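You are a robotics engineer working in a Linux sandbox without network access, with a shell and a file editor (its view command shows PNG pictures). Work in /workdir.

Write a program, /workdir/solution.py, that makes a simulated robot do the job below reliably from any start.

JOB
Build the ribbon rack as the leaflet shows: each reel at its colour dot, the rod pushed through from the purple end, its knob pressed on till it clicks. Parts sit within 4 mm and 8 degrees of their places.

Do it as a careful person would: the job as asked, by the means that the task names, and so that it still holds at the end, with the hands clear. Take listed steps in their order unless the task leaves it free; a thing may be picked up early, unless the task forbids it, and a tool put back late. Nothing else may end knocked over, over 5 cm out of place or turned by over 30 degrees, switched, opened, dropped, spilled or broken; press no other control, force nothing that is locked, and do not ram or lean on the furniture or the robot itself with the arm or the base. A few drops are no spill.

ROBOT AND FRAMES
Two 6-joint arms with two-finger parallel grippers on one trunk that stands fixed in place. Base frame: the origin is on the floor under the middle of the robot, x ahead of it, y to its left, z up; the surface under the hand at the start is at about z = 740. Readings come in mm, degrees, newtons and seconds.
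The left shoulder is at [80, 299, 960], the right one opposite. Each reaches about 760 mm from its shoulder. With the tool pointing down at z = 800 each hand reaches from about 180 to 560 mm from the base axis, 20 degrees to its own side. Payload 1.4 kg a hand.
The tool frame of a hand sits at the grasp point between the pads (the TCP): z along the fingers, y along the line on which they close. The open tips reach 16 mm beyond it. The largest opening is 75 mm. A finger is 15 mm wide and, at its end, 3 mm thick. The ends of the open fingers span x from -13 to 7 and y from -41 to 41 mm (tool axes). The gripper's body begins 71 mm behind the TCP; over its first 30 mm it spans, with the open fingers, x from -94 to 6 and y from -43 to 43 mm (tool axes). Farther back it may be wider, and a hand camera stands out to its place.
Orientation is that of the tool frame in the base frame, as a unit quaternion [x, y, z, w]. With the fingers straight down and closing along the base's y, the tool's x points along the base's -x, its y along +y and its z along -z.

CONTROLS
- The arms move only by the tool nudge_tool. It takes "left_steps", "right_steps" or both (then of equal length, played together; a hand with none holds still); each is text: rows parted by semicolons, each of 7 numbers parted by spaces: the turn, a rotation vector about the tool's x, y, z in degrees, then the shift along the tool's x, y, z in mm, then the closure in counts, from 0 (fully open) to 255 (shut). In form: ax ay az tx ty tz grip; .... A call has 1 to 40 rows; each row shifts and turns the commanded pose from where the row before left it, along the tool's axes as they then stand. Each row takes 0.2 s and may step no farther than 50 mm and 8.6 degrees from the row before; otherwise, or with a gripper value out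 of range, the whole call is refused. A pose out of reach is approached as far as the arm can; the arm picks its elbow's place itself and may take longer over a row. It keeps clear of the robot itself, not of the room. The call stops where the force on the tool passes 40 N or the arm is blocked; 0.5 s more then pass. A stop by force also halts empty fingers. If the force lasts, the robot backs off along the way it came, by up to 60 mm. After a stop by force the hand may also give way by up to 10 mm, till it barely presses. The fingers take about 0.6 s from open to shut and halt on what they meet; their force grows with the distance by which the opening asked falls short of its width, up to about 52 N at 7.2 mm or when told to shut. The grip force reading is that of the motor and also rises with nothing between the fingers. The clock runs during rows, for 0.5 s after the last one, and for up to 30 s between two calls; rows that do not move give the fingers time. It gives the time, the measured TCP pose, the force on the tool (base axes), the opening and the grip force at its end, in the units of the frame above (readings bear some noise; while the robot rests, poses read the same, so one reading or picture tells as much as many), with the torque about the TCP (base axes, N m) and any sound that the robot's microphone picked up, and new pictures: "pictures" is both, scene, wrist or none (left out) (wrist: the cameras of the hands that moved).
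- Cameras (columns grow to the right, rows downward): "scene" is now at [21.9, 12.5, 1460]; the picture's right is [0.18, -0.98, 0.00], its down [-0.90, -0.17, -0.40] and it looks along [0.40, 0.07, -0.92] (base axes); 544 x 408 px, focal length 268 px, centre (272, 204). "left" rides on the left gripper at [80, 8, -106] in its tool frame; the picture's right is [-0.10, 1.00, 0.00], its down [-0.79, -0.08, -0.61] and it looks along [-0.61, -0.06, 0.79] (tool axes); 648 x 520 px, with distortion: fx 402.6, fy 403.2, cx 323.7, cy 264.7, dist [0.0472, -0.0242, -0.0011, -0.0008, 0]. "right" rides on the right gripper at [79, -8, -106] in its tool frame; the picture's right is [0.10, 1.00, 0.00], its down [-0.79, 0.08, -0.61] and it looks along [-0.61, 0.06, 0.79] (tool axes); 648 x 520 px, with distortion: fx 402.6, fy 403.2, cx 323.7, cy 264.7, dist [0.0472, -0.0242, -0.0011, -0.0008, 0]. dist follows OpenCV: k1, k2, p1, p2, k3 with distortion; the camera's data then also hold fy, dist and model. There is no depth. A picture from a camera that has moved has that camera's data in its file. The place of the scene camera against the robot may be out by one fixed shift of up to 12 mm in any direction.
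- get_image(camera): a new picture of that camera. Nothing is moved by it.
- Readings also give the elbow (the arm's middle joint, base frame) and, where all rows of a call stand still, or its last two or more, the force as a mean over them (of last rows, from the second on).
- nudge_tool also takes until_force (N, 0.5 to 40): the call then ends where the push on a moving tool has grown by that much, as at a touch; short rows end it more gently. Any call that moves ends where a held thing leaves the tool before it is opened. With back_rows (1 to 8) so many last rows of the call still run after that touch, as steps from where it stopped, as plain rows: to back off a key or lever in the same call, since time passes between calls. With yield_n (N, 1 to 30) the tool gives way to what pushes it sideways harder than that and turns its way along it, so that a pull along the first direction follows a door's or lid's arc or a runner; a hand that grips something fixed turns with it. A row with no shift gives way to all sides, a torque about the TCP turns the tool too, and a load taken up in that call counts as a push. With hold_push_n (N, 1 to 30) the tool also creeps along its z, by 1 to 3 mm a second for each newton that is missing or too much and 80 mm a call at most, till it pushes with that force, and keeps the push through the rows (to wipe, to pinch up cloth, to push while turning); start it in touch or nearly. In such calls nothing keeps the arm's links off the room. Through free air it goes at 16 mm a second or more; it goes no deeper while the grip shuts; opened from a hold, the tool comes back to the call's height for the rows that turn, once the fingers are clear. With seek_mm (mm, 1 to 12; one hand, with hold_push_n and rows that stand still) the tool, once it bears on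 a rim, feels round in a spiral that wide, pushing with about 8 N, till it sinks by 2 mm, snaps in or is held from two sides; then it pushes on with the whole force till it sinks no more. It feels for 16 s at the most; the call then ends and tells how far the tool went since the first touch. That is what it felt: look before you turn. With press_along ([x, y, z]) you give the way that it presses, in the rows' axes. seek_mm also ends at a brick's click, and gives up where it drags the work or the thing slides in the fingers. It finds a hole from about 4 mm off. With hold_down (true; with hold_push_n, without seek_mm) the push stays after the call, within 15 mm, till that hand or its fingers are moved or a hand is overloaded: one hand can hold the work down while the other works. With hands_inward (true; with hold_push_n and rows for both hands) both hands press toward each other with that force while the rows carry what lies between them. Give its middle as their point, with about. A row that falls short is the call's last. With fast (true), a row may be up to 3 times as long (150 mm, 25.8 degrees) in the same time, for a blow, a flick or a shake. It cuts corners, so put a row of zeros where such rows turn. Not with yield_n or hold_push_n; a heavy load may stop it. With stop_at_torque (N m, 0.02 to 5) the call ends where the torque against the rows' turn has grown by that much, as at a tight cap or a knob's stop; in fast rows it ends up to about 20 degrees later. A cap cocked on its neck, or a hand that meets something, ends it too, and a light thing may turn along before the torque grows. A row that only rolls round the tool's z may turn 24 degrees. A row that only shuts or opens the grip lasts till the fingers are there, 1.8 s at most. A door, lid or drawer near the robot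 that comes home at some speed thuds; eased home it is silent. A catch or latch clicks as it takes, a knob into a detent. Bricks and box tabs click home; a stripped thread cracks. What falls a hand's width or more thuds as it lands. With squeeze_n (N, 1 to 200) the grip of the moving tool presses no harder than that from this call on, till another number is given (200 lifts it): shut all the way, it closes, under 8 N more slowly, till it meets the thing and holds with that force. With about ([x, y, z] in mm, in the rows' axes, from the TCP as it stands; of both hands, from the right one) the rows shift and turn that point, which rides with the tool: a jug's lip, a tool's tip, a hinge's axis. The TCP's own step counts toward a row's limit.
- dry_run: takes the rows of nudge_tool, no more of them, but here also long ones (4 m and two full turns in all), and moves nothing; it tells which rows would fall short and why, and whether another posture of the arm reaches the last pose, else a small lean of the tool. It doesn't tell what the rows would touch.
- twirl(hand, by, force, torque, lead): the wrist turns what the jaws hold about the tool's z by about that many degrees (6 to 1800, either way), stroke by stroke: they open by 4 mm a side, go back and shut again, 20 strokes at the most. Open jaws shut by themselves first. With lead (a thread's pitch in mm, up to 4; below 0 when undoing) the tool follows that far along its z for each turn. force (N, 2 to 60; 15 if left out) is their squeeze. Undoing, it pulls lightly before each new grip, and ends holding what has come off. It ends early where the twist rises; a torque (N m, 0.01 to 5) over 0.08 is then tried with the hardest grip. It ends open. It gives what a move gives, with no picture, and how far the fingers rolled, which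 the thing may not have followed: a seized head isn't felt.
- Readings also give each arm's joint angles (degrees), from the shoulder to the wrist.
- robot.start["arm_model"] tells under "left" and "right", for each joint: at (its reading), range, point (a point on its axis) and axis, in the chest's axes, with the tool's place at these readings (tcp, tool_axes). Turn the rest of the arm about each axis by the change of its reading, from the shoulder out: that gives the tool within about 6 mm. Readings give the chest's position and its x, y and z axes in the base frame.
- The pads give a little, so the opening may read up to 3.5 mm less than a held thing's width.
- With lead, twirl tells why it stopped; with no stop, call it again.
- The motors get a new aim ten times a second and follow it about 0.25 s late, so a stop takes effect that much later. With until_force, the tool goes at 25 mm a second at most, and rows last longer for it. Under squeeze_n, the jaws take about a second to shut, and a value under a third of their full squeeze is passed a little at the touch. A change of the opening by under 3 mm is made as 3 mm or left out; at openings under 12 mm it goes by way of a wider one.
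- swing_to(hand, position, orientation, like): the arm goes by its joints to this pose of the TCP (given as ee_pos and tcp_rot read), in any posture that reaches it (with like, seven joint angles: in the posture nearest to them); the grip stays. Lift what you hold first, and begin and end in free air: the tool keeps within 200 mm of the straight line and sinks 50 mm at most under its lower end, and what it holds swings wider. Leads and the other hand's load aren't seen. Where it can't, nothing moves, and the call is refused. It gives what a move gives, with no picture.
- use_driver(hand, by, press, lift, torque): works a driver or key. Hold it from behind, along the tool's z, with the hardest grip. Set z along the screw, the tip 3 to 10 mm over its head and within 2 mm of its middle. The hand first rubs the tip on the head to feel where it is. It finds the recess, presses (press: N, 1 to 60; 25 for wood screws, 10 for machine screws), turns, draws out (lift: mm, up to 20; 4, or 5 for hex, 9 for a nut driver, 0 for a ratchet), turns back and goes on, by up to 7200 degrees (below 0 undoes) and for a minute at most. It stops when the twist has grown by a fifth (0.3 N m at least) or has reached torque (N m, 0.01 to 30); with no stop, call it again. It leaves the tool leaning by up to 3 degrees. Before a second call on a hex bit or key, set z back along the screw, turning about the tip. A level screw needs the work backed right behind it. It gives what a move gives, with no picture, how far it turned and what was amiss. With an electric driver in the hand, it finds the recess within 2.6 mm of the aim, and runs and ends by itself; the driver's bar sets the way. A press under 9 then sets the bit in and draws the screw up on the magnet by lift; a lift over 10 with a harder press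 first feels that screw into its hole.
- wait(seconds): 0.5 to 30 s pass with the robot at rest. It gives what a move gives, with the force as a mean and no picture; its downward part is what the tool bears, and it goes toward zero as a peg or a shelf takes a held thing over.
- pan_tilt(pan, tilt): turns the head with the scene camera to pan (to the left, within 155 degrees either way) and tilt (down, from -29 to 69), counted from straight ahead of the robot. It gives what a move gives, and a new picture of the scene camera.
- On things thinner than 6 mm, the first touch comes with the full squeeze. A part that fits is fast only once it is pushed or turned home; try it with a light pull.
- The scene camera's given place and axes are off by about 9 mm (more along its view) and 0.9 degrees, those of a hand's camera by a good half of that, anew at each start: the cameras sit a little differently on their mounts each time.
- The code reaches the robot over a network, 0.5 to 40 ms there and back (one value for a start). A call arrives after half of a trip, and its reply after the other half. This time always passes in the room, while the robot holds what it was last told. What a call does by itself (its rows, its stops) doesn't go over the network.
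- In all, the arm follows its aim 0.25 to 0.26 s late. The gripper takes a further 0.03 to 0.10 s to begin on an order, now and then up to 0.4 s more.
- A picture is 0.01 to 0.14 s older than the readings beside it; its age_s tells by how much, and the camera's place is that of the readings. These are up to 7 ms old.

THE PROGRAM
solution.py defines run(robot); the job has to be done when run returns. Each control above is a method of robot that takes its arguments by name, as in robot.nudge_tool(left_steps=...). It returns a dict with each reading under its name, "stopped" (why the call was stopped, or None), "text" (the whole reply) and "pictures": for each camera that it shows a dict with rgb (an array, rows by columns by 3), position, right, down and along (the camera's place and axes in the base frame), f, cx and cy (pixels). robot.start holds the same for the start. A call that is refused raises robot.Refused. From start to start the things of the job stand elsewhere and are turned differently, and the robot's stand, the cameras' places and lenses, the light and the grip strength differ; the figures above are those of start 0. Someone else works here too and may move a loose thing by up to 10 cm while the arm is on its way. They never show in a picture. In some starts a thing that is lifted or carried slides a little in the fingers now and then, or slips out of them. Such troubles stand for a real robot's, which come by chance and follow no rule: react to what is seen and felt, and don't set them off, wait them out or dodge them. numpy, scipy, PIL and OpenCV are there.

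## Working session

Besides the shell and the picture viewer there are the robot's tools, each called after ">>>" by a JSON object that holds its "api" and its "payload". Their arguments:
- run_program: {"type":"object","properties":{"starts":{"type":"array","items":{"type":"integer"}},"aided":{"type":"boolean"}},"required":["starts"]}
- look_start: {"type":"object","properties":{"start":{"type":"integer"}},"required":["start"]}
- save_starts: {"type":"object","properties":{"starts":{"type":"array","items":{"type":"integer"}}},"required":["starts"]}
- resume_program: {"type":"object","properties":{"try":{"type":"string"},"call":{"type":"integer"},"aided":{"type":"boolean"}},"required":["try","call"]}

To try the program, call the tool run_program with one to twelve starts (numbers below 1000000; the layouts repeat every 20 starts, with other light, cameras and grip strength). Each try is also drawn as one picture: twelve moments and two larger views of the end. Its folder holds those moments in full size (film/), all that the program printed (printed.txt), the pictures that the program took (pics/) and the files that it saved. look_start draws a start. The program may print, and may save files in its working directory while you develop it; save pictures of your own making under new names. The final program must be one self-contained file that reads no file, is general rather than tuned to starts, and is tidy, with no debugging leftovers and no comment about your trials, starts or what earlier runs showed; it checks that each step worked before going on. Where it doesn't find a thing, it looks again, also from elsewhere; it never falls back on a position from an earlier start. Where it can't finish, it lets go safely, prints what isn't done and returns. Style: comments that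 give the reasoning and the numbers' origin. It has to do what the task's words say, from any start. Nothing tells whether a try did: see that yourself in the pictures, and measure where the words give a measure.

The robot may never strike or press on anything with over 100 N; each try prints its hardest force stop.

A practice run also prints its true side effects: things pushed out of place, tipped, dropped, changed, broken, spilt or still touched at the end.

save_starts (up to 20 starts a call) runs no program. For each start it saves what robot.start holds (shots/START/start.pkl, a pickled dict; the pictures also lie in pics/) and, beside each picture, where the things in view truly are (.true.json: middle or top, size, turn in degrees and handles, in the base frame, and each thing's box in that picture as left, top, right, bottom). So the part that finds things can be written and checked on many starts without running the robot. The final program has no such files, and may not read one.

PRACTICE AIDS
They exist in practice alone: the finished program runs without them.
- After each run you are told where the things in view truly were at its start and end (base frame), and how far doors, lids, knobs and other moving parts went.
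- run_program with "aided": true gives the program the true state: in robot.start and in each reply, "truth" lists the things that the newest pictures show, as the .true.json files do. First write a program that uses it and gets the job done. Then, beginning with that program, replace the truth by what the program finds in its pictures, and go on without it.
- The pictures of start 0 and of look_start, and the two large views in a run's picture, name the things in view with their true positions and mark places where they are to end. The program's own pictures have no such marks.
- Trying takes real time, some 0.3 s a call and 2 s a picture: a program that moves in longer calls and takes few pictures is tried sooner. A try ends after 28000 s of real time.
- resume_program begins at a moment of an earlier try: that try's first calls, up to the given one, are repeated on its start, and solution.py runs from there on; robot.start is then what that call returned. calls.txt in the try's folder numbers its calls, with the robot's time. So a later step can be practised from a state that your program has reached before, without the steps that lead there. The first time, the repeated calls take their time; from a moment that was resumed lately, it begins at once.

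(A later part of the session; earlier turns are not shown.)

```bash
cd /workdir && cat dev/src/7_job.py
```

```text
# ---------------------------------------------------------------- the job

SLOT_ORDER = 0, 5, 1, 2, 3, 4      # the leaflet has the end plates go in before the dividers
LEAN = 35            # for rod and knob: the fingers' sloping edge then stands clear of the end plates
ROD_HOME = -4.2      # the rod's middle along the rack when its head is at the end plate
KNOB_HALF = 11       # half the knob's length


def slot_pose(slot):
    return shift(AXIS_X, SLOT_Y[slot], 0)


def both_ways(T):
    """Plates and reels are the same on both faces. The pose that faces left comes first."""
    return sorted([T, T @ turn(180 * Z)], key=lambda T: -T[1, 1])[:1 + (abs(T[1, 1]) < .6)]


class Job(Hands):
    """The leaflet's steps. Goals are poses in the base's frame."""

    def check_grip(self, arm, views, pivot):
        """Finds the part in the fingers. It can only have slid along them or turned between them;
        beyond 7 mm or 15 degrees it would hardly be held any more."""
        kind, T = arm.part.kind, arm.pose() @ arm.grip
        sights = [(view, kind.shape) for view in views]
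        closing = abs(arm.grip[1, :3]).argmax()
        free = [axis for axis in range(3) if axis != closing]
        spin = 0 if kind.round and closing == 1 else 1
        E = np.eye(3)
        poses = np.array([T @ shift(pivot + a * E[free[0]] + b * E[free[1]]) @ turn(c * E[closing]) @ shift(-pivot)
                          for a, b, c in grid((7, 1), (7, 1), (4, .25) if kind is ROD else (15 * spin, 3))])
        spread = np.full(6, .2)
        spread[free], spread[3 + closing] = 5, 5 if spin else .01
        if kind is ROD:
            spread[[2, 5]] = 2, .7
        if kind in (ROD, KNOB):      # seen from behind, their length tells little
            spread[1] = .7
        at = shift(pivot)
        about = [(view, placed(shape, inv(at))) for view, shape in sights]
        stayed = Fit(about, T @ at, np.minimum(spread, 1.5), (4, 3, 2))
        slid = Fit(about, best_of(sights, T, poses) @ at, spread, (4, 3, 2), T @ at)
        fit = slid if slid.count > 1.1 * stayed.count else stayed
        log('  grip', kind.name, six(inv(T @ at) @ fit.pose), fit.count, round(fit.share, 2), 'SLID' if fit is slid else '', stayed.count)
        if fit.share < .4:
            raise Trouble(f'the {kind.name} is not to be made out in the fingers')
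        arm.grip = inv(arm.pose()) @ fit.pose @ inv(at)

    def on_rack(self, arm, goal):
        """The held part's pose against its goal on the rack."""
        return gap(inv(self.base) @ arm.pose() @ arm.grip, goal)

    def shows(self, view, part):
        """Whether a view has this part at its place on the rack, within the job's 4 mm."""
        base = view and self.base_in(view)
        if base is None:
            return False
        fit = Fit([(view, part.kind.seen(part.pose)[0])], base @ part.pose, (1.5, 2, 2, 1.5, .5, 1.5), (4, 3, 2))
        log('  left', part.kind.name, gap(inv(base) @ fit.pose, part.pose), fit.count, round(fit.share, 2))
        return fit.share > .3 and norm(gap(inv(base) @ fit.pose, part.pose)[:3]) < 4

    def check_built(self, arm, part):
        """A part that has been let go has to show at its place, from here or else from two other sides."""
        target = self.place(part)[:3, 3]
        if not (self.shows(arm.look(), part)
                or any(self.shows(self.view_from(arm, target, yaw, 10, 260), part) for yaw in (0, 50))):
            self.built.remove(part)
            self.lost_at = target
            raise Trouble(f'the {part.kind.name} has not stayed in its place')

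    # -- plates and reels

    def lower_in(self, arm, goal, entry, tip, tries):
        """Lowers the held part to its goal on the rack; entry mm above it, it may catch on a rim.
        Friction holds a tip where it lands, and the wrist is too soft to drag it along. So the
        part is tapped down by the shoulder alone, which leaves the other joints where they were
        set, and is lifted and aimed anew, by each of tries, until it sinks in. True if it has."""
        point, rim_at = apply(arm.grip, tip), entry

        def tool(*p):
            return self.base @ shift(p) @ goal @ inv(arm.grip)

        def height():
            return self.on_rack(arm, goal)[2] - rim_at

        def stroke(mm):
            arm.turn_joints(np.eye(6)[SHOULDER] * mm / sink[2], 3, mm < 0)

        def come_down():
            """Straight down from over the rails, which stand 9 mm high beside the slots."""
            arm.move(tool(0, 0, entry + 16), step=8)
            self.see_base(arm)
            arm.settle(tool(0, 0, entry + 14), point, within=(1.5, 3, 1.5), tries=3)
            arm.move(tool(0, 0, entry + 5), step=4)

        self.travel(arm, tool(0, 0, entry + 16))
        come_down()
        for dx, dy in tries:
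            self.see_base(arm)
            sink = arm.jacobian(point)[:3, SHOULDER]
            way = sink / sink[2]
            arm.settle(shift(4.5 * way) @ tool(dx, dy, rim_at), point, unit(way), (.5, 1.8, (1.3, 1.3, .8)), 12)
            log('  aimed', (dx, dy), self.on_rack(arm, goal)[:3] - [0, 0, rim_at] - way * height(), round(height(), 1), self.on_rack(arm, goal)[3:], arm.read('wrist_force'))
            if height() > 7.5 and arm.read('wrist_force')[2] > 2.5:      # it stands on a rail
                come_down()
                continue
            # Aimed 9 mm below the rim, the soft arm presses with a few newtons.
            stroke(-9 - height())
            if height() > -4 and arm.read('wrist_force')[2] < 3:
                stroke(-12)
            log('  tap', self.on_rack(arm, goal)[:3] - [0, 0, entry], arm.read('wrist_force'))
            if height() > -2:      # it has landed on the rim, which tells how high that is
                rim_at = (rim_at + entry + np.clip(height() + rim_at - entry + 1, -1, 3)) / 2
                stroke(4 - height())
                continue
            for extra, slack in (6, 3.5), (14, 5.5):      # home, gently and then firmly
                x, y = self.on_rack(arm, goal)[:2]
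                arm.move(tool(x / 2, y / 2, -extra), step=4, pressing=True)
                self.see_base(arm)
                log('  home', self.on_rack(arm, goal), arm.read('wrist_force'))
                if self.on_rack(arm, goal)[2] < slack:
                    return True
            arm.move(shift(0, 0, 5 - height()) @ arm.pose(), step=4)
        arm.move(shift(0, 0, 16) @ arm.pose(), step=4)
        return False

    def leave(self, arm, goal, spare):
        """Lets go of a part at its goal; the fingers open by no more than its neighbours allow."""
        part = arm.part
        part.pose = goal
        self.built.append(part)
        self.let_go(arm, spare)
        arm.move(shift(0, 0, 32) @ arm.pose(), step=10)
        arm.set_opening(FULL_OPENING)
        self.check_built(arm, part)

    def in_slot(self, slot):
        return next((part for part in self.built if np.allclose(part.pose, slot_pose(slot))), None)

    def free_slots(self, kind, arm):
        """Empty slots for this kind of plate, the nearest to the arm first."""
        slots = SLOT_ORDER[:2] if kind is END_PLATE else SLOT_ORDER[2:]
        return [slot for slot in slots if not self.in_slot(slot)][::arm.sign]

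    def take_plate(self, kind, slot):
        """Takes a plate by its faces, pitched no more than reach needs, with 4 degrees to spare should it
        turn in the fingers. If that is over 25 degrees, it is taken for a nearer slot instead, and
        waits there for the other hand. Gives the arm that holds it."""
        def grasp(pitch):      # the pads then lie just under the hole
            return shift(0, 0, 32) @ hand_down(pitch=pitch)

        def first_of(source, options):
            for arm, target, most in options:
                pitch = self.least_pitch(arm, lambda pitch: [
                    shift(0, 0, up) @ T for up in (0, 72)       # where it sits, and carried over the others
                    for T in (source @ grasp(pitch), self.base @ slot_pose(target) @ grasp(pitch - 4))], most)
                if pitch is not None:
                    return Plan(arm, source, grasp(pitch), 12, (0, 25, 45))
            return None

        def planner(part):
            arm = self.nearer(part.middle())
            options = [(arm, slot, 25), (arm, self.free_slots(kind, arm)[0], 40)]
            return kind.stands(part.pose) and self.with_room(kind, (first_of(T, options) for T in both_ways(part.pose)))

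        log('PLATE', slot)
        waiting = next(filter(None, map(self.in_slot, SLOT_ORDER[SLOT_ORDER.index(slot):])), None)
        if waiting is None:
            return self.fetch(kind, planner)
        arm = self.nearer((self.base @ slot_pose(slot))[:3, 3])
        plan = first_of(self.place(waiting), [(arm, slot, 40), (self.other(arm), slot, 40)])
        if plan is None:
            raise OutOfReach(arm)
        self.take(waiting, plan)
        return plan.arm

    def check_plate(self, arm):
        """Edge-on, the hand's own camera can't tell how far forward the plate sits; the other one can.
        The plate is held just beyond the base's end, so that both have the base in view as well."""
        other, spot = self.other(arm), self.base @ shift(-30, 118 * arm.sign, 45)
        self.park(other)
        self.travel(arm, spot @ inv(arm.grip))
        side = self.view_from(other, spot[:3, 3], 85, 22, 380, 33)
        own = self.see_base(arm)
        base = side and self.base_in(side)
        if base is None:
            raise Trouble(f'the {other.side} camera does not make out the base')
        side.pose = self.base @ inv(base) @ side.pose
        self.check_grip(arm, [own, side], AXIS_Z * Z)
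        self.park(other)

    def set_plate(self, arm, slot):
        """Sets the held plate in its slot or, if this arm doesn't reach that, in one where it waits for the other."""
        kind = arm.part.kind
        for reach in .6, 1, 1.5:      # a slot has 0.5 mm to spare, so the aims lie about that far apart
            self.check_plate(arm)
            goals = [slot_pose(each) for each in [slot] + self.free_slots(kind, arm)]
            goal = max(goals, key=lambda goal: min(5, *(
                arm.room(self.base @ shift(0, 0, up) @ goal @ inv(arm.grip)) for up in (0, 72))))
            tries = reach * np.array([(0, 0), (0, 0), (-1, 0), (1, 0), (0, .5), (0, -.5)])
            if self.lower_in(arm, goal, TAB, -TAB * Z, tries):
                self.leave(arm, goal, 6)
                return
        raise Trouble(f'the {kind.name} does not go in')

    def fit_plate(self, slot):
        for _ in range(4):
            if self.in_slot(slot):
                return
            self.set_plate(self.holder() or self.take_plate(DIVIDER if 0 < slot < 5 else END_PLATE, slot), slot)
        raise Trouble('neither arm reaches the slot')

    def fit_reel(self, colour):
        """A reel is taken by its faces, with the tips 13 mm over its middle, so that they end above
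        the plates. About its axis the hand may stand at any pitch."""
        kind, grasp = REELS[colour], shift(0, 0, 29) @ hand_down()

        def pitched(arm, T):
            pitch = self.least_pitch(
                arm, lambda pitch: [shift(0, 0, up) @ T @ turn(-pitch * Y) @ grasp for up in (0, 62)], 45)
            return None if pitch is None else T @ turn(-pitch * Y)

        def planner(part):
            arm = self.nearer(part.middle())
            poses = (pitched(arm, rolled(T)) for T in both_ways(part.pose) if abs(T[2, 1]) < .3)
            plans = (Plan(arm, T, grasp, 8, (0, -20 * arm.sign, 45)) for T in poses if T is not None)
            return self.with_room(kind, plans)

        log('REEL', colour)
        arm = self.holder() or self.fetch(kind, planner)
        goal = pitched(arm, self.base @ shift(AXIS_X, DOT_Y[colour], 27))      # its radius
        if goal is None:
            raise OutOfReach(arm)
        goal = inv(self.base) @ goal
        self.travel(arm, self.aloft(arm, self.base @ goal @ grasp))
        self.check_grip(arm, [arm.look()], np.zeros(3))
        # The plates top out at 40 mm, and leave it 1.5 mm on either side.
        if not self.lower_in(arm, goal, 38, np.zeros(3), [(0, 0), (0, -1), (0, 1), (0, 0), (0, -2), (0, 2)]):
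            raise Trouble(f'the {colour} reel does not go in')
        self.leave(arm, goal, 3)

    # -- the rod

    def take_round(self, arm, kind, y):
        """Takes rod or knob across its axis at y, with the camera behind it and the fingers clear of the board."""
        aspect = hand_down(-90 * arm.sign, LEAN)

        def planner(part):
            if part.pose[1, 1] < .5 or abs(part.pose[2, 1]) > .25:      # turned by over 60 degrees, or not level
                return None
            level = rolled(part.pose)
            pitch = self.least_pitch(arm, lambda pitch: [
                shift(0, 0, up) @ level @ turn(-pitch * Y) @ shift(0, y, 8) @ aspect for up in (0, 60)], 45, 2)
            if pitch is None:
                return None
            T = level @ turn(-pitch * Y)
            lowest = apply(T @ shift(0, y, 0) @ aspect, np.vstack(hand_hulls(22)))[:, 2].min()
            axis = apply(T, y * Y)[2]
            depth = 5.3 if axis < BOARD_Z + 14.5 else 9     # on the board, the tips have to stay over its rails
            up = np.clip((axis - depth - lowest) / np.cos(np.radians(pitch)), 8, 14)
            return self.with_room(kind, [Plan(arm, T, shift(0, y, up) @ aspect, 5, (0, 10 * arm.sign, 35))])

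        self.fetch(kind, planner, arm)

    def axis_goal(self, arm, y, travel):
        """The pose on the rack's axis at y, rolled so that the arm reaches it and travel mm before."""
        def goal(pitch):
            return shift(AXIS_X, y, AXIS_Z) @ turn(-pitch * Y)
        pitch = self.least_pitch(arm, lambda pitch: [
            self.base @ shift(0, arm.sign * back, 0) @ goal(pitch) @ inv(arm.grip) for back in (0, travel)], 45, 10)
        if pitch is None:
            raise OutOfReach(arm)
        return goal(pitch)

    def enter_rod(self, arm, goal):
        """Gets the rod's end into the purple end plate, whose hole leaves it 1.6 mm all round."""
        entry = SLOT_Y[5] - END_PLATE.width / 2 - STUB_TIP - ROD_HOME

        def tool(y, x=0, z=0):
            return self.base @ shift(x, entry + y, z) @ goal @ inv(arm.grip)

        self.travel(arm, tool(-30))
        self.check_grip(arm, [arm.look()], -93 * Y)      # it turns about the middle of its head
        arm.way_out = tool(-20)
        point = apply(arm.grip, STUB_TIP * Y)
        for dx, dz in [(0, 0), (0, 0), (0, 1.5), (0, -1.5), (1.5, 0), (-1.5, 0)] * 2:
            for _ in range(2):
                self.see_base(arm, END_ON)
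                arm.settle(tool(-10, dx, dz), point, self.base[:3, 1], (.6, 2, .7), 8)
            log('  aimed', six(inv(self.base @ shift(0, entry, 0) @ goal @ shift(0, STUB_TIP, 0)) @ arm.pose() @ arm.grip @ shift(0, STUB_TIP, 0)))
            for y in 3, 16:
                arm.steer(tool(y, dx, dz), point, self.base[:3, 1], (.6, 2, 1.5), 3, True)
                log('  in', self.on_rack(arm, goal) - [0, entry, 0, 0, 0, 0], arm.read('wrist_force'))
            self.see_base(arm, END_ON)
            if self.on_rack(arm, goal)[1] > entry + 10:
                return
            arm.move(tool(-14), step=5)
        raise Trouble('the rod does not go in')

    def push_rod(self, arm, goal):
        """Pushes the rod on, 15 mm at a time, till the other hand's camera has its end stand out."""
        other = self.other(arm)

        def tool(y):
            return self.base @ shift(aside[0], y, aside[2]) @ goal @ inv(arm.grip)

        def depth():
            return self.on_rack(arm, goal)[1]

        self.view_from(other, apply(self.base, [0, 40, 20]), 60, 10, 330, 30)
        stood, aside, catches = self.base_in(other.look()), Z, 0
        for _ in range(40):
            was = depth()
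            arm.move(tool(min(was + 15, 5)), step=5, pressing=True)
            force = arm.read('wrist_force') @ self.base[:3, :3]
            # About 4 N push the whole rack along. The camera that stands still sees that best.
            view = other.look()
            stands = self.base_in(view)
            if stood is not None and stands is not None:
                self.base = stands @ inv(stood) @ self.base
            stood = stands
            base = self.base_in(arm.look(), END_ON)
            if base is not None and norm(gap(base, self.base)) < 4:     # near the end, the hand hides the base
                self.base = base
            log('  rod', self.on_rack(arm, goal), force, aside)
            # The holes guide the rod, so the hand gives way to them: 2 N stand for about 1 mm.
            aside = np.clip(.8 * aside + .2 * Z + .5 * (force - np.clip(force, -.7, .7)), -3, 3)
            if depth() > -6 and (self.find_stub(view) or 0) > ROD_HOME + STUB_TIP - 3:
                return
            if force[1] < -2.5 or depth() < was + 4:
                # A push bends the leaning wrist down, which jams the rod: draw back, and come again.
                arm.move(tool(depth() - 6), step=3)
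                catches += 1
                if catches % 2 == 0 and depth() > -60:      # from here on, the rod lies level by itself
                    self.reseat(arm, shift(0, depth(), 0) @ goal)
        raise Trouble('the rod does not go through')

    def find_stub(self, view):
        """How far along the rack the rod's thin end stands beyond the red end plate; None if it doesn't show."""
        def tip(eye):
            P, *rest = ROD.shape(eye)
            return tuple(column[P[:, 1] > STUB_TIP - 6] for column in (P, *rest))

        base = self.base_in(view)
        if base is None:
            return None
        home = base @ shift(AXIS_X, ROD_HOME, AXIS_Z - .5)      # it lies on the bottom of its holes
        guess = best_of([(view, tip)], home, np.array([home @ shift(x, y - 3, 0) for x, y in grid((1.5, .5), (6, .5))]))
        fit = Fit([(view, tip)], guess, (1, 4, .3, .01, .01, .01), (2, 2))
        log('  stub', six(inv(home) @ fit.pose), fit.count, fit.share)
        return apply(inv(base) @ fit.pose, STUB_TIP * Y)[1] if fit.share > .6 else None

    def reseat(self, arm, lies):
        """Lets the rod drop into its holes and takes it again as it lies."""
        arm.relax()
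        arm.set_opening(ROD.width + 8)
        arm.set_opening(0)
        arm.grip = inv(arm.pose()) @ self.base @ lies

    def thread_rod(self):
        """The purple end is the right arm's. It keeps hold of the rod, to back it against the knob."""
        arm, other = self.right, self.left
        log('ROD')
        if arm.part is None:
            self.take_round(arm, ROD, ROD_GRIP)
        self.park(other)
        goal = self.axis_goal(arm, ROD_HOME, 215)      # from 30 mm before the first hole
        self.enter_rod(arm, goal)
        self.push_rod(arm, goal)
        self.reseat(arm, goal)
        tip = self.find_stub(other.look()) or ROD_HOME + STUB_TIP
        self.see_base(other)
        arm.way_out, arm.part.pose = None, shift(0, tip - STUB_TIP - ROD_HOME, 0) @ goal
        arm.grip = inv(arm.pose()) @ self.base @ arm.part.pose
        self.built.append(arm.part)

    # -- the knob

    def hold_rod(self, rod):
        """Takes the threaded rod's head again."""
        arm, grasp = self.right, shift(0, ROD_GRIP, 8) @ hand_down(90, LEAN)
        arm.set_opening(ROD.width + 10)
        self.travel(arm, self.place(rod) @ shift(0, -25, 35) @ grasp)
        self.see_base(arm, END_ON)
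        self.grip(arm, rod, grasp, 5, ROD.width)

    def rod_off_home(self):
        """The held rod may give way along its holes, and the knob's goal with it."""
        arm = self.right
        return (inv(self.base) @ arm.pose() @ arm.grip)[1, 3] - ROD_HOME if arm.part else 0

    def squeeze(self, goal, limit):
        """Both hands press towards each other along the rod, harder step by step, until it clicks.
        The wrists would bend by over 10 degrees under that force, so each motor is aimed ahead by
        what its share of the load costs it, and by what it has still given way.
        Gives how far short of home the knob was at 4 N; beyond limit it doesn't press on."""
        way, knob_arm = self.base[:3, 1], self.left
        rest = {arm: arm.q() for arm in self.arms}
        extra = {arm: np.zeros(6) for arm in self.arms}
        short = 0
        for force in range(2, 26, 2):
            aims, gone = {}, {arm: gap(arm.pose(), arm.pose(rest[arm]))[:3] @ way for arm in self.arms}
            for arm in self.arms:
                J = arm.jacobian(arm.grip[:3, 3])
                along = np.linalg.solve(J, np.r_[way, 0, 0, 0])
                held = rest[arm] + along * (gone[arm] - gone[self.other(arm)]) / 2
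                extra[arm] += .5 * (held - arm.q())
                lead = np.degrees(J[:3].T @ way) / 1000 * -arm.sign * force / STIFFNESS
                aim = held + arm.band[:, 0] + lead + extra[arm]
                aims[arm] = [arm.aim + (aim - arm.aim) * s for s in (1 / 3, 2 / 3, 1, 1)]
            if force > 14 and not self.allows(aims):      # so far ahead, the two hands' aims would meet
                break
            self.play(aims, True)
            log('  press', force, round(self.on_rack(knob_arm, goal)[1] - self.rod_off_home(), 1), *[x for a in self.arms for x in (a.read('wrist_force'), gap(a.pose(), a.pose(rest[a])))])
            if self.clicked:
                break
            if force == 4:
                # By now the hands read 5 mm past home if the rod's end has found the hole, and
                # 7 mm short of it if it bears on the rim, where a harder push would skid off.
                short = self.on_rack(knob_arm, goal)[1] - self.rod_off_home()
                if short > limit:
                    break
                knob = knob_arm.pose(rest[knob_arm]) @ knob_arm.grip
                straight = shift(knob[:3, 3]) @ turn(np.degrees(np.cross(knob[:3, 1], way))) @ frame(knob[:3, :3])
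                rest[knob_arm] = knob_arm.solve(straight @ inv(knob_arm.grip), rest[knob_arm])[0]
        # Both ease off together, or one would push the rack away.
        eased = {arm: arm.lead([arm.q()])[0] for arm in self.arms}
        n = int(max(abs(arm.aim - eased[arm]).max() for arm in self.arms) / 1.5) + 1
        self.play({arm: [arm.aim + (eased[arm] - arm.aim) * (i + 1) / n for i in range(n)] for arm in self.arms}, True)
        return short

    def press_knob(self):
        arm, back = self.left, self.right
        log('KNOB')
        rod = next(part for part in self.built if part.kind is ROD)
        if arm.part is None:
            self.take_round(arm, KNOB, 3)
        goal = self.axis_goal(arm, ROD_HOME + STUB_TIP, 45)

        def tool(y, x=0, z=0):
            return self.base @ shift(x, y + self.rod_off_home(), z) @ goal @ inv(arm.grip)

        self.travel(arm, max(tool(45, -75), tool(45, 75), key=arm.room))    # dark wood shows best against the mat
        self.check_grip(arm, [arm.look()], np.zeros(3))
        self.travel(arm, tool(40))
        if back.part is None:
            self.hold_rod(rod)
        self.see_base(arm, END_ON)
        point = apply(arm.grip, -KNOB_HALF * Y)
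        arm.way_out, self.clicked = tool(25), False
        # The hole has 0.9 mm to spare. A touch bends the leaning wrist down, so the aim is 1 mm high,
        # and further tries go round that. A try that gets 5.5 mm deeper than another is in the hole.
        farthest = 0
        for n, (dx, dz) in enumerate([(0, 1), (0, 2.2), (1.4, 1), (0, -.4), (-1.4, 1), (1.4, 2.4), (-1.4, 2.4),
                                      (1.4, -.8), (-1.4, -.8), (0, -2)]):
            arm.move(tool(KNOB_HALF + 8, dx, dz), step=5)
            for _ in range(2):
                self.see_base(arm, END_ON)
                arm.settle(tool(KNOB_HALF + 6, dx, dz), point, self.base[:3, 1], (.5, 2, .9), 8)
            log('  aimed', self.on_rack(arm, goal), self.on_rack(back, rod.pose))
            for y in KNOB_HALF - 2, 3:
                arm.steer(tool(y, dx, dz), point, self.base[:3, 1], (.5, 2, 1.), 2, True)
                log('  touched', self.on_rack(arm, goal), arm.read('wrist_force'), back.read('wrist_force'))
            farthest = max(farthest, self.squeeze(goal, max(1.5 + n / 4, farthest - 5.5)))
            if self.clicked:
                break
            arm.move(shift(8 * self.base[:3, 1]) @ arm.pose(), step=4)
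        else:
            raise Trouble('the knob does not click')
        log('  eased', self.on_rack(arm, goal), self.on_rack(back, rod.pose))
        knob = arm.part
        arm.way_out, knob.pose = None, goal
        self.built.append(knob)
        self.park(back)
        self.step_back(arm)
        self.check_built(arm, knob)
        self.park(arm)

    # -- the whole job

    def recover(self):
        """Gets both hands clear after a trouble, keeps what they still hold, and finds the base anew."""
        self.note(self.robot.wait(seconds=1))
        for arm in self.arms:
            if arm.part is not None and not arm.holds():
                self.lost_at, self.astray, arm.part = arm.pose()[:3, 3], arm.part not in self.built, None
            if arm.way_out is not None:
                way_out, arm.way_out = arm.way_out, None
                arm.move(way_out, step=5)
            if arm.part is None:      # low down there is no room to open wide
                arm.set_opening(arm.width() + 8)
            if arm.part not in self.built:
                self.rise(arm)
            if arm.part is None:
                arm.set_opening(FULL_OPENING)
        busy = self.right.part is not None and self.right.part.kind is not ROD
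        self.base = self.search_base(self.right if busy else self.left, self.base_in)
        carrier = next((arm for arm in self.arms if arm.part is not None and arm.part not in self.built), None)
        if carrier and (self.awkward or self.astray):
            self.awkward = False
            self.lay_down(carrier)
        elif self.astray:
            self.survey(np.r_[self.lost_at[:2], BOARD_Z])

    def attempt(self, step, *args):
        """Tries a step up to eight times. If a part has failed twice, it is moved to bare mat and taken anew."""
        count = len(self.built)
        for troubles in range(8):
            self.awkward = troubles in (2, 5)
            try:
                if troubles:
                    self.recover()
                if len(self.built) == count or step == self.fit_plate:      # a plate may be waiting in another slot
                    step(*args)
                return
            except Trouble as trouble:
                log('TROUBLE', trouble)
                if troubles == 7:
                    raise

    def give_up(self):
        """Sets down what the hands hold, where it was taken, and clears them."""
        for arm in self.arms:
            try:
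                if arm.way_out is not None:
                    arm.move(arm.way_out, step=5)
                if arm.holds() and arm.part not in self.built:
                    self.park(self.other(arm))
                    self.travel(arm, shift(0, 0, 2) @ arm.part.pose @ inv(arm.grip))
                    self.let_go(arm, 5)
                self.park(arm)
            except Trouble as trouble:
                print(f'The {arm.side} hand could not be cleared: {trouble}.')


def run(robot):
    job = Job(robot)
    steps = [(f'the plate in slot {slot + 1}', job.fit_plate, slot) for slot in SLOT_ORDER]
    steps += [(f'the {colour} reel', job.fit_reel, colour) for colour in reversed(DOT_Y)]
    steps += [('the rod', job.thread_rod), ('the knob', job.press_knob)]
    try:
        job.get_ready()
        while steps:
            job.attempt(*steps[0][1:])
            steps.pop(0)
    except Trouble as trouble:
        job.give_up()
        print(f'Stopped: {trouble}. Not done:', ', '.join(step[0] for step in steps))
    else:
        print('The rack is built.')
```

```bash
cd /workdir && cat dev/src/4_arm.py
```

```text
# ---------------------------------------------------------------- arms

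class Trouble(Exception):
    """A step could not be done."""


class OutOfReach(Trouble):
    def __init__(self, arm):
        super().__init__(f'the {arm.side} arm does not reach there')


JOINTS = [0, 1, 3, 4, 5, 6]      # the third of the seven readings is no joint
SHOULDER, ELBOW = 1, 2
JOINT_SETS = np.array([[n >> j & 1 for j in range(6)] for n in range(1, 64)], bool)

# The joints' traits, from the shoulder to the wrist. They are measured by setting aims against
# joint readings, and joint readings against the poses that the hand cameras see.
# Degrees by which a motor trails its aim before it moves: friction against the soft servo.
LAG = np.array([.28, .95, .5, .4, .45, .42])
# Half the backlash beyond the encoder, in the two joints that no weight holds to one side.
PLAY = np.array([.16, 0, 0, 0, .16, 0])
# A joint that moves at all sticks and slips, and ends about this many degrees off its aim.
SCATTER = np.array([.13, .25, .22, .2, .18, .15])
# Degrees by which a link sags beyond its encoder, per mm that a degree of its joint lowers the tool.
SAG = np.array([0, .17, .13, 0, 0, 0])
# N m per degree between aim and motor, from the force readings in touch.
STIFFNESS = np.array([1.4, 1.4, 1.4, .175, .175, .175])

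# Front edge and top of the deck that the arms stand on; a hand's camera has to stay off it.
DECK_X, DECK_Z = 160, 860
FULL_OPENING = 75


class Arm:
    """An arm that is told true poses. Its joint readings are out by fixed offsets and its frame
    by a fixed shift; Cell.calibrate finds both. It is steered in joint space, where friction
    and backlash can be made up for."""

    def __init__(self, cell, side):
        self.cell, self.robot, self.side = cell, cell.robot, side
        self.sign = 1 if side == 'left' else -1
        start = cell.reading
        model = start['arm_model'][side]
        chest = frame(np.array(start['chest axes'], float).T, start['chest position'])
        self.zero = np.array(model['at'], float)[JOINTS]
        self.limits = np.array(model['range'], float)[JOINTS]
        self.points = apply(chest, np.array(model['point'])[JOINTS])
        self.axes = unit(np.array(model['axis'])[JOINTS] @ chest[:3, :3].T)
        self.tool = chest @ frame(Rotation.from_matrix(np.array(model['tool_axes']).T).as_matrix(),
                                  model['tcp'])
        self.offsets, self.moved = np.zeros(6), np.zeros(3)
        self.mount = np.eye(4)               # the camera in the tool frame
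        self.gains = np.ones(3)              # what takes out its colour cast
        self.aim = self.motors()             # what the motors were last told
        self.slack = np.zeros(6)             # where the links stand within their backlash
        self.band = np.c_[np.zeros(6), LAG]  # middle and half width of each joint's dead band
        self.doubt = np.array([np.diag([.4, lag / 4]) ** 2 for lag in LAG])     # their covariances
        self.closure = 0
        self.part = self.grip = None         # what the hand holds, and its pose in the tool frame
        self.span = 0                        # the opening at which it was taken
        self.failed = []                     # tool poses at which a fallen part was not to be had
        self.way_out = None                  # where to back off to, while it can't go straight up

    def read(self, name):
        return np.array(self.cell.reading[f'{self.side}_{name}'], float)

    def width(self):
        return float(self.read('gripper_width'))

    def chain(self, q):
        """Tool pose and Jacobian (per degree) at the joint angles q."""
        T, axes, points = np.eye(4), np.zeros((6, 3)), np.zeros((6, 3))
        for i in range(6):
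            axes[i], points[i] = T[:3, :3] @ self.axes[i], apply(T, self.points[i])
            R = cv2.Rodrigues(self.axes[i] * np.radians(q[i] - self.zero[i]))[0]
            T = T @ frame(R, self.points[i] - R @ self.points[i])
        T = T @ self.tool
        return T, np.vstack([np.radians(np.cross(axes, T[:3, 3] - points)).T, axes.T])

    def unchain(self, T, q):
        """Joint angles near q for a tool pose, and by how much they miss it."""
        for _ in range(30):
            now, J = self.chain(q)
            miss = gap(T, now)
            if norm(miss) < .005:
                break
            step = np.linalg.solve(J.T @ J + 1e-3 * np.eye(6), J.T @ miss)
            q = q + step * min(1, 20 / abs(step).max())
        return q, norm(miss)

    def read_pose(self):
        """The tool's pose as the robot reads it."""
        return frame(Rotation.from_quat(self.read('tcp_rot')).as_matrix(), self.read('ee_pos'))

    def motors(self):
        """The motors' angles. They are read to 0.1 degrees; the pose reading refines them."""
        q = self.read('joint angles')[JOINTS]
        T, J = self.chain(q)
        rounding = np.repeat([.1, .06], 3)      # of a place with one decimal and a quaternion with three
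        A, miss = J / rounding[:, None], gap(self.read_pose(), T) / rounding
        return q + np.linalg.solve(A.T @ A + np.eye(6) / .05 ** 2, A.T @ miss)

    def q(self):
        return self.motors() + self.slack

    def bend(self, q):
        """By how much the links stand off the angles q."""
        return self.offsets - SAG * self.chain(q)[1][2]

    def pose(self, q=None):
        """The tool's true pose, now or at the joint angles q."""
        q = self.q() if q is None else q
        return shift(self.moved) @ self.chain(q + self.bend(q))[0]

    def solve(self, T, q):
        """Like unchain, for a true pose."""
        for _ in range(2):
            bend = self.bend(q)
            q, miss = self.unchain(shift(-self.moved) @ T, q + bend)
            q = q - bend
        return q, miss

    def learn(self, sights):
        """Sets offsets and shift from pairs of joint angles and true tool poses. A sight is good to
        about 0.7 mm and 0.15 degrees; offsets are a few degrees, and the shift is that of the first sight."""
        def misses(x):
            self.offsets, self.moved = x[:6], x[6:]
            out = [gap(self.pose(q), T) / [.7, .7, .7, .15, .15, .15] for q, T in sights]
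            return np.r_[np.ravel(out), x / [4, 2.5, 2.5, 2.5, 2.5, 2.5, 40, 40, 15]]
        x = least_squares(misses, np.r_[self.offsets, self.moved], loss='soft_l1', f_scale=2).x
        self.offsets, self.moved = x[:6], x[6:]

    def room(self, T):
        """Degrees left to the nearest joint stop at T; below 0 if T is out of reach.
        An elbow within 22 degrees of straight counts as a stop, as the arm can't steer there."""
        ahead = T[:3, 3] - self.points[0]
        heading = np.degrees(np.arctan2(ahead[1], ahead[0])) * self.axes[0, 2]
        q, miss = self.solve(T, np.array([heading, 45, 75, 55, 90, 0]))      # elbow up, hand down
        q[5] = (q[5] + 180) % 360 - 180
        camera = (self.chain(q)[0] @ self.mount)[:3, 3]
        on_deck = camera[0] < DECK_X + 35 and camera[2] < DECK_Z + 30
        on_shoulder = norm((camera - self.points[0])[:2]) < 95 and 930 < camera[2] < 1040
        if miss > .1 or on_deck or on_shoulder:
            return -90
        return min((q - self.limits[:, 0]).min(), (self.limits[:, 1] - q).min(), q[ELBOW] - 22)

    def rows(self, aims):
        """The rows of nudge_tool that lead through these joint aims."""
        out, last = [], self.chain(self.aim)[0]
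        for aim in aims:
            T = self.chain(aim)[0]
            step = six(inv(last) @ T)
            out.append(' '.join(f'{v:.4f}' for v in (*step[3:], *step[:3])) + f' {self.closure}')
            last = T
        return '; '.join(out)

    def backlash(self):
        """The wrist's play closes when the hand leans aside, as its weight then takes it up."""
        return PLAY * [1, 1, 1, 1, abs(self.read('joint angles')[5] - 90) < 12, 1]

    def played(self, before, aims, whole, pressing):
        """Brings aim, backlash and dead bands up to date after a call; whole tells if all rows ran."""
        now, link, (middle, half) = self.motors(), before + self.slack, self.band.T
        path = [before]
        for aim in aims * whole:
            path.append(np.clip(path[-1], aim - middle - half, aim - middle + half))
        play = self.backlash()
        for motors in path + np.outer(np.linspace(0, 1, len(path) + 1)[1:], now - path[-1]):
            link = np.clip(link, motors - play, motors + play)
        self.slack = link - now
        # Rows are relative, so after a stop it isn't known where the aim has got to.
        self.aim = aims[-1] if whole else now + middle
        # A band's middle drifts with the posture; a Kalman filter follows it.
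        self.doubt[:, 0, 0] += (.03 ** 2 + .002 * abs(now - before).max()) if whole else 1
        if whole and not pressing:
            # A joint that was dragged to the end shows one edge of its band, to about 0.2 degrees.
            for j, trail in enumerate(self.aim - middle - path[-1]):
                seen = self.aim[j] - middle[j] - now[j]
                way = np.sign(trail if abs(trail) > .99 * half[j] else seen * (abs(seen) > 1.5 * half[j]))
                if way:
                    H = np.array([1, way])
                    gain = self.doubt[j] @ H / (H @ self.doubt[j] @ H + .2 ** 2)
                    self.band[j] += gain * (seen - way * half[j])
                    self.doubt[j] -= np.outer(gain, H @ self.doubt[j])

    def in_steps(self, aims):
        """These aims, with more between them where a row would pass its 50 mm or 8.6 degrees."""
        out = []
        for last, aim in zip([self.aim] + aims, aims):
            step = gap(self.chain(aim)[0], self.chain(last)[0])
            n = int(max(norm(step[:3]) / 45, norm(step[3:]) / 8)) + 1
            out += [last + (aim - last) * (i + 1) / n for i in range(n)]
        return out

    def send(self, aims, pressing=False):
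        self.cell.play({self: self.in_steps(aims)}, pressing)

    def lead(self, targets):
        """Aims for the joint angles given. A joint that is to move is aimed ahead by its lag and
        backlash; one that is to stay is aimed at the middle of its band, where friction holds it."""
        (middle, half), link, motors = self.band.T, self.q(), self.motors()
        aim, aims = motors + middle, []
        for target in targets:
            way = np.sign(target - link) * (abs(target - link) > .06)
            aim = np.where(way != 0, target + middle + way * (half + self.backlash()), aim)
            link = np.where(way != 0, target, link)
            aims.append(aim)
        return aims

    def jacobian(self, point):
        """How a point of the tool frame moves and turns per degree of each joint."""
        T, J = self.chain(self.q() + self.bend(self.q()))
        return np.vstack([J[:3] + np.radians(np.cross(J[3:].T, T[:3, :3] @ point)).T, J[3:]])

    def steer(self, T, point, way, within=(.5, 2., .9), rows=1, pressing=False):
        """One small step of the tool's point towards where T has it, by the set of joints that
        is likely to end nearest. within is what may be left: across way, along it, and in degrees.
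        True if the point is there already."""
        across, along, degrees = within
        W = np.diag(1 / np.r_[1, 1, 1, np.ones(3) * degrees])
        W[:3, :3] = (np.eye(3) - np.outer(way, way)) / across + np.outer(way, way) / along
        A, miss = W @ self.jacobian(point), W @ gap(T @ shift(point), self.pose() @ shift(point))
        if max(norm(miss[:3]), norm(miss[3:])) < 1.2:
            return True
        steps = [np.linalg.solve((A * on).T @ (A * on) + .05 * np.eye(6), (A * on).T @ miss)
                 for on in JOINT_SETS]
        step = min(steps, key=lambda d: norm(A @ d - miss) ** 2 + np.sum((A * SCATTER * (d != 0)) ** 2))
        self.turn_joints(step, max(rows, int(abs(step).max() / 2) + 1), pressing)
        return False

    def turn_joints(self, step, rows, pressing=False):
        q = self.q()
        aims = self.lead([q + step * (i + 1) / rows for i in range(rows)])
        self.send(aims + aims[-1:], pressing)

    def settle(self, T, point=(0, 0, 0), way=Z, within=(.5, 2., .9), tries=5):
        for _ in range(tries):
            if self.steer(T, np.array(point), way, within):
                break

    def relax(self):
        """Stops pressing, without moving."""
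        rest = self.lead([self.q()])[0]
        rows = int(abs(rest - self.aim).max() / 1.5) + 1
        self.send([self.aim + (rest - self.aim) * (i + 1) / rows for i in range(rows)], True)

    def plan(self, poses, step):
        """Joint angles along straight lines through the poses, at most step mm apart."""
        q = self.q()
        last, targets = self.pose(q), []
        for T in poses:
            way = gap(T, last)
            n = int(np.ceil(max(norm(way[:3]) / step, norm(way[3:]) / min(5.5, step / 2), 1)))
            for i in range(n):
                q, miss = self.solve(between(last, T, (i + 1) / n), q)
                if miss > .1 or (q < self.limits[:, 0]).any() or (q > self.limits[:, 1]).any():
                    raise OutOfReach(self)
                targets.append(q)
            last = T
        return targets

    def move(self, *poses, step=30., pressing=False):
        aims = self.lead(self.plan(poses, step))
        self.send(aims + aims[-1:], pressing)

    def set_opening(self, opening):
        self.closure = int(round(255 * max(0, 1 - opening / FULL_OPENING)))
        self.send([self.aim] * 2, True)

    def holds(self):
        """Whether the shut fingers are still about as far apart as when they took the part."""
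        return self.part is not None and self.closure == 255 and abs(self.width() - self.span) < 2 + self.span / 10

    def hulls(self):
        return [apply(self.pose(), hull) for hull in hand_hulls(self.width())]

    def pieces_at(self, opening):
        """The hand's convex pieces: the two fingers' ends first, then their roots, body, camera and wrist."""
        hulls = hand_hulls(opening)
        body, wrist = box((6, -94), (-55, 55), (-71, -101)), box((0, -90), (-45, 45), (-100, -220))
        return hulls[0:4:2] + hulls[1:4:2] + [body, apply(self.mount, box((-22, 22), (-22, 22), (-25, 3))), wrist]

    def points_at(self, opening):
        """Points of the fingers' ends, and of all that lies behind them."""
        pieces = self.pieces_at(opening)
        return filled(pieces[:2]), filled(pieces[2:])

    def load(self):
        """The hulls of what the hand holds, in the tool frame."""
        return [apply(self.grip, hull) for hull in self.part.kind.hulls] if self.part else []

    def lowest(self, T):
        """The lowest point of fingers, load and camera, whose housing reaches 30 mm from its lens."""
        camera = (T @ self.mount)[2, 3] - 30
        return min(camera, apply(T, np.vstack(hand_hulls(self.width()) + self.load()))[:, 2].min())

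    def look(self):
        """A picture of this hand's camera, with its true pose and both hands masked."""
        for _ in range(4):      # a picture is older than its readings, so the arm has to be at rest
            before = self.read_pose()
            view = View(self.cell.note(self.robot.get_image(camera=self.side))['pictures'][self.side], self.gains)
            if norm(gap(self.read_pose(), before)) < .3:
                break
            log('  moving', gap(self.read_pose(), before))
            self.cell.note(self.robot.wait(seconds=.5))
        view.pose = self.pose() @ self.mount
        view.free = 1 - view.paint(self.hulls())
        return view.without(self.cell.other(self).hulls())

    def find_mount(self, picture):
        """The camera's true place on the hand, from the outline of the open fingers. The given place
        is off by some 5 mm and 0.5 degrees, and the search covers nearly three times that."""
        view, shape = View(picture), finger_shape(self.width())
        guess = best_shift([(view, shape)], self.read_pose(), (13, .8), (13, .8), (15, 1.5))
        fit = Fit([(view, shape)], guess, (5, 5, 5, .3, .3, .3), (5, 3, 2))
        self.mount = inv(fit.pose) @ view.pose
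        return fit.share

    def balance(self, view, base):
        """Sets the gains so that the mat around the base shows in its own colour, within 15 %."""
        uv = view.project(base, [[x, y, -BASE_HEIGHT] for x, y in grid((110, 5), (150, 5)) if abs(x) > 70])
        mat = np.median(view.sample(uv[None, view.shows(uv)])[0], 0)
        self.gains *= np.exp([-.03 - redness(mat), 0, yellowness(mat) - .15]).clip(.85, 1.15)

    def viewpoint(self, target, aspect, distance, below=23.):
        """The tool pose of the given aspect whose camera has the target at that distance,
        below degrees from the fingers' direction. Under 30 degrees it is clear of the fingers."""
        ray = np.array([-np.sin(np.radians(below)), 0, np.cos(np.radians(below))])
        return shift(target - apply(aspect, self.mount[:3, 3] + distance * ray)) @ aspect
```

```bash
cd /workdir && cat dev/src/6_cell.py
```

```text
# ---------------------------------------------------------------- the work cell

# How far the base may seem to have moved between two looks: what is left of the arm's error.
ANY_SIDE = (5, 5, 3, .6, .6, 1.5)
END_ON = (3, 1, 2, .5, .5, 1)     # from beyond an end, where y can hardly be seen


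class Cell:
    """Both arms, and what is known of the things before them."""

    def __init__(self, robot):
        self.robot, self.reading = robot, dict(robot.start)
        self.arms = self.left, self.right = Arm(self, 'left'), Arm(self, 'right')
        self.base = None             # the rack's base, where it was last seen
        self.built = []              # parts on the rack, with their poses in the base's frame
        self.loose = []              # parts that were seen lying about
        self.lost_at = np.zeros(3)   # where a search begins
        self.astray = False          # whether a part has slipped and lies about
        self.awkward = False         # whether the part at hand is to be moved to bare mat first
        self.clicked = False

    def note(self, reply):
        self.reading.update(reply)
        self.clicked |= 'click' in reply['text'] or 'snap' in reply['text']
        return reply

    def other(self, arm):
        return self.left if arm is self.right else self.right

    def nearer(self, point):
        return self.left if point[1] > 0 else self.right

    def play(self, aims, pressing=False):
        """Plays the joint aims of one or both arms, 40 rows a call. pressing tells that a hand may be
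        in touch, so that its joints' lag says nothing of their friction."""
        for i in range(0, max(map(len, aims.values())), 40):
            some = {arm: path[i:i + 40] for arm, path in aims.items()}
            before = {arm: arm.motors() for arm in some}
            steps = {f'{arm.side}_steps': arm.rows(path) for arm, path in some.items()}
            try:
                reply = self.note(self.robot.nudge_tool(**steps, pictures='none'))
            except self.robot.Refused as refusal:
                raise Trouble(str(refusal)) from None
            short = re.search(r'out of reach.*?row (\d+)', reply['text'])
            for arm, path in some.items():
                last_run = ([arm.aim] + path)[int(short[1]) - 1] if short else None
                arm.played(before[arm], path, not (reply['stopped'] or short), pressing)
                if short and pressing and not reply['stopped']:     # unlike a stop, that leaves the push on
                    arm.aim = last_run
            if reply['stopped'] or short:
                raise Trouble(reply['stopped']) if reply['stopped'] else OutOfReach(arm)

    def allows(self, aims):
        """Whether the robot would play these aims; it keeps its arms off itself and each other."""
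        steps = {f'{arm.side}_steps': arm.rows(path[::-1 - len(path) // 40][::-1]) for arm, path in aims.items()}
        try:
            return 'short' not in self.robot.dry_run(**steps)['text']
        except self.robot.Refused:
            return False

    # -- getting about

    def clear_height(self):
        """16 mm over all that stands on the board, as the arms may sag by 10 mm on their way.
        Plates top out at 58 mm, and reels at 54 mm over the base."""
        reels = any(part.kind.round for part in self.built)
        return BOARD_Z + 16 + (BASE_HEIGHT + 54 if reels else 58)

    def raised(self, arm, T):
        return shift(0, 0, max(0, self.clear_height() - arm.lowest(T))) @ T

    def aloft(self, arm, T):
        """T at a clear height; far out, the arm gets so high only with the hand pitched forward."""
        poses = [self.raised(arm, shift(T[:3, 3]) @ turn(-pitch * Y) @ frame(T[:3, :3])) for pitch in range(0, 25, 5)]
        return next((pose for pose in poses if arm.room(pose) > 2), poses[0])

    def rise(self, arm):
        if arm.lowest(arm.pose()) < self.clear_height() - 3:
            arm.move(self.aloft(arm, arm.pose()), step=15)

    def travel(self, arm, T):
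        """Up, across and down to T. Close to the robot, the way has to bow forward round the shoulder."""
        self.rise(arm)
        up, over = arm.pose(), self.aloft(arm, T)
        for bow in 0, 40, 90:
            way = [self.aloft(arm, shift(4 * s * (1 - s) * bow * X) @ between(up, over, s)) for s in (.25, .5, .75, 1)]
            if self.allows({arm: arm.lead(arm.plan(way, 30))}):
                break
        else:
            raise OutOfReach(arm)
        arm.move(*way)
        if norm(gap(over, T)) > 3:
            arm.move(T, step=12)

    def let_go(self, arm, spare):
        """Opens by spare on either side, once the hand no longer presses."""
        arm.relax()
        arm.part = None
        arm.set_opening(arm.span + 2 * spare + .6)

    def step_back(self, arm):
        """Lets go of the rod's head or the knob, and draws off from that end of the rack."""
        self.let_go(arm, 6)
        arm.move(shift(0, 10 * arm.sign, 30) @ arm.pose(), step=8)
        arm.set_opening(FULL_OPENING)

    def park(self, arm):
        """Beside its own shoulder, where the other arm has the whole board to itself."""
        if arm.part in self.built:
            self.step_back(arm)
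        T = shift(270, 400 * arm.sign, 940) @ hand_down()
        if norm(gap(T, arm.pose())) > 30:
            self.travel(arm, T)

    def make_room(self, arm, point):
        """Parks the other arm, unless that holds the rod and stays 250 mm from the point."""
        other = self.other(arm)
        holds_rod = other.part is not None and other.part.kind is ROD
        if not holds_rod or other.part in self.built and abs(point[1] - other.pose()[1, 3]) < 250:
            self.park(other)

    def least_pitch(self, arm, poses, most, room=5):
        """The least pitch, forward before backward, at which the arm reaches all of poses(pitch), or None."""
        for pitch in *range(0, most + 1, 5), *range(-5, -41, -5):
            if all(arm.room(T) > room for T in poses(pitch)):
                return pitch
        return None

    def view_from(self, arm, target, yaw, lean, distance, below=23.):
        """A view of the target, with the hand turned by yaw to its own side; None if it can't get there."""
        def pose(pitch):
            aspect = hand_down(-arm.sign * yaw, lean, pitch)
            return self.raised(arm, arm.viewpoint(target, aspect, distance, below))
        least = self.least_pitch(arm, lambda pitch: [pose(pitch)], 45, 8)
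        for pitch in [] if least is None else [least, least - 20, least - 35]:      # back from the robot's body
            with contextlib.suppress(OutOfReach):
                if arm.room(pose(pitch)) > 8:
                    self.travel(arm, pose(pitch))
                    return arm.look()
        return None

    # -- the base as the common reference

    def get_ready(self):
        """Finds the cameras' mounts, the base, and the arms' offsets."""
        for arm in self.arms:
            if arm.find_mount(self.robot.start['pictures'][arm.side]) < .5:
                raise Trouble(f'the {arm.side} camera does not make out its fingers')
        T = self.search_base(self.left, bare_base)
        self.base = shift(T[0, 3], T[1, 3], BOARD_Z + BASE_HEIGHT) @ turn(angles(T)[2] * Z)
        for arm in self.arms:
            self.calibrate(arm)
        self.recentre()

    def search_base(self, arm, finder):
        """The base's pose, by finder. The spots lie half a view apart and cover what both arms reach."""
        spots = [np.array([x, y, BOARD_Z]) for y in (0, 220, -220) for x in (370, 520, 230)]
        for spot in spots if self.base is None else [self.base[:3, 3]] + spots:
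            self.make_room(arm, spot + 150 * arm.sign * Y)
            view = self.view_from(arm, spot, 0 if self.base is None else 50, 0, 380)
            T = view and finder(view)
            if T is not None:
                return T
        raise Trouble('the base is nowhere to be seen')

    def calibrate(self, arm):
        """Looks at the base from all sides that the arm will work from. Each sight gives six numbers
        for the nine unknowns, so four leave enough to spare."""
        self.park(self.other(arm))
        sights = []
        for yaw, lean, y, distance in ((10, 15, 0, 360), (-15, 25, 30, 270), (45, 5, -30, 300), (85, 20, 0, 280),
                                       (75, 40, 30, 390), (30, 30, 20, 240), (0, 5, -40, 230)):
            view = self.view_from(arm, apply(self.base, -arm.sign * y * Y), yaw, lean, distance)
            seen = view and bare_base(view)
            if seen is not None:
                sights.append((arm.q(), self.base @ inv(seen) @ arm.pose()))
                arm.learn(sights)
                arm.balance(view, seen)
        if len(sights) < 4:
            raise Trouble(f'the {arm.side} camera does not make out the base')
        log('cal', len(sights), arm.offsets, arm.moved, arm.gains)

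    def recentre(self):
        """So far the frame is that of the first rough sight of the base. The shoulders stand within
        a few millimetres of where the model has them, which sets it right."""
        told = np.array([arm.points[0] for arm in self.arms]) * [1, 1, 0]
        seen = told + [arm.moved * [1, 1, 0] for arm in self.arms]
        yaw = np.degrees(np.cross(unit(seen[0] - seen[1]), unit(told[0] - told[1]))[2])
        change = shift(told.mean(0)) @ turn(yaw * Z) @ shift(-seen.mean(0))
        self.base = change @ self.base
        for arm in self.arms:
            arm.offsets = arm.offsets + np.eye(6)[0] * yaw * arm.axes[0, 2]
            arm.moved = apply(change, arm.points[0] + arm.moved) - arm.points[0]

    def base_in(self, view, spread=ANY_SIDE):
        """The base's pose as this view has it, or None. Seen from beyond an end, the rack hides
        most of its base, and the end plate there helps out."""
        view = view.without([apply(arm.pose(), hull) for arm in self.arms for hull in arm.load()])
        hidden = [hull for part in self.built for hull in part.hulls()]
        near = [(view, placed(END_PLATE.in_slot, part.pose)) for part in self.built
                if part.kind is END_PLATE and view.eye(self.base)[1] / part.pose[1, 3] > 1.8]

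        def fit(prior):
            T = prior
            for reaches in (10, 5), (3, 2):
                last = Fit([(view.without(hidden, T), base_shape)] + near, T, spread, reaches, prior)
                T = last.pose
            return last

        best = fit(self.base)
        if best.share < .8:
            whole = [(view.without(hidden, self.base), base_shape)] + near
            guesses = best_shift(whole, self.base, (16, 1), (16, 1), (0, 1)), *bases_from_dots(view)
            best = max([best] + [fit(T) for T in guesses], key=lambda f: f.count)
        log('   base', six(inv(self.base) @ best.pose), best.count, round(best.share, 2))
        # A steeply pitched camera has only the far edge and an end in view; then nearly all has to fit.
        return best.pose if best.count > 12 and best.share > (.55 if best.count > 30 else .8) else None

    def see_base(self, arm, spread=ANY_SIDE):
        """Takes the base from this hand's camera, so that what is left of the arm's error drops out.
        That error stays under 15 mm; more means that the base has been moved."""
        view = arm.look()
        base = self.base_in(view, spread)
        if base is None or norm(gap(base, self.base)) > 15:
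            raise Trouble('the base is not where it was')
        self.base = base
        return view

    # -- the loose parts

    def rack(self):
        return [apply(self.base, hull) for hull in BASE_HULLS + [h for part in self.built for h in part.hulls()]]

    def neighbours(self, part):
        """The hulls of the other loose parts; what was noted within 35 mm is the part itself."""
        return [hull for other in self.loose if norm(other.middle() - part.middle()) > 35 for hull in other.hulls()]

    def survey(self, spot):
        """Notes the parts around a spot, from a height that shows 180 x 500 mm below the fingers."""
        arm = self.nearer(spot)
        self.make_room(arm, spot)
        view = self.view_from(arm, spot, 0, 0, 345, 18)
        if view is None:
            return None
        view = view.without([apply(arm.pose(), hull) for hull in arm.load()])
        kinds = [kind for kind in KINDS if not kind.round or all(part.kind is not kind for part in self.built)]
        for parts in sightings(view, kinds, self.rack()):
            log('  saw', [part.kind.name for part in parts], six(inv(self.base) @ parts[0].pose))
            self.loose = [old for old in self.loose if norm(old.middle() - parts[0].middle()) > 20]
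            self.loose += {part.kind: part for part in reversed(parts)}.values()
        return view

    def inspect(self, arm, part):
        """The part as close views from different sides have it, or None if it isn't lying there.
        Two views will do if neither the rack nor a finger gets in their way."""
        self.make_room(arm, part.middle())
        clear, hidden = [], []
        for yaw in 75, 0, 40, -30, -60:
            view = len(clear) < 2 and self.view_from(arm, part.middle(), yaw, 8, 330 if part.kind is ROD else 240, 21)
            if view:
                shown = view.without(self.rack()).shows(view.project(np.eye(4), np.vstack(part.hulls())))
                (clear if shown.mean() > .85 else hidden).append(view)
        found = make_out(clear + hidden, part, self.rack(), self.neighbours(part))
        on_rack = [apply(self.base, built.middle()) for built in self.built if built.kind is part.kind]
        return found if found and all(norm(found.middle() - middle) > 8 for middle in on_rack) else None

    def find(self, kind, arm=None):
        """A loose part of this kind. Of several, one that has gone astray comes first, and else the
        nearest, as the hand's camera has to pass over it to get at the others. If it is not where it was
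        seen, the board is searched, and once more from other spots, as something may have hidden it."""
        def turn_of(part):
            return norm(part.middle() - self.lost_at) if self.astray else part.pose[0, 3]

        spots = []      # about the base, less than a view apart
        for xs, ys in ((-50, 90), (-240, 0, 240)), ((-120, 20, 140), (-320, -120, 120, 320)):
            spots += sorted((apply(self.base, [x, y, -BASE_HEIGHT]) for x in xs for y in ys),
                            key=lambda spot: norm(spot - self.lost_at))
        for spot in [None] + spots:
            if spot is not None:
                self.survey(spot)
            for seen in sorted((part for part in self.loose if part.kind is kind), key=turn_of):
                self.loose.remove(seen)
                part = self.inspect(arm or self.nearer(seen.middle()), seen)
                self.lost_at = (part or seen).middle()
                if part is not None:
                    log('found', kind.name, six(inv(self.base) @ part.pose))
                    self.loose = [old for old in self.loose if norm(old.middle() - part.middle()) > 20]
                    return part
        raise Trouble(f'the {kind.name} is nowhere to be seen')
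```

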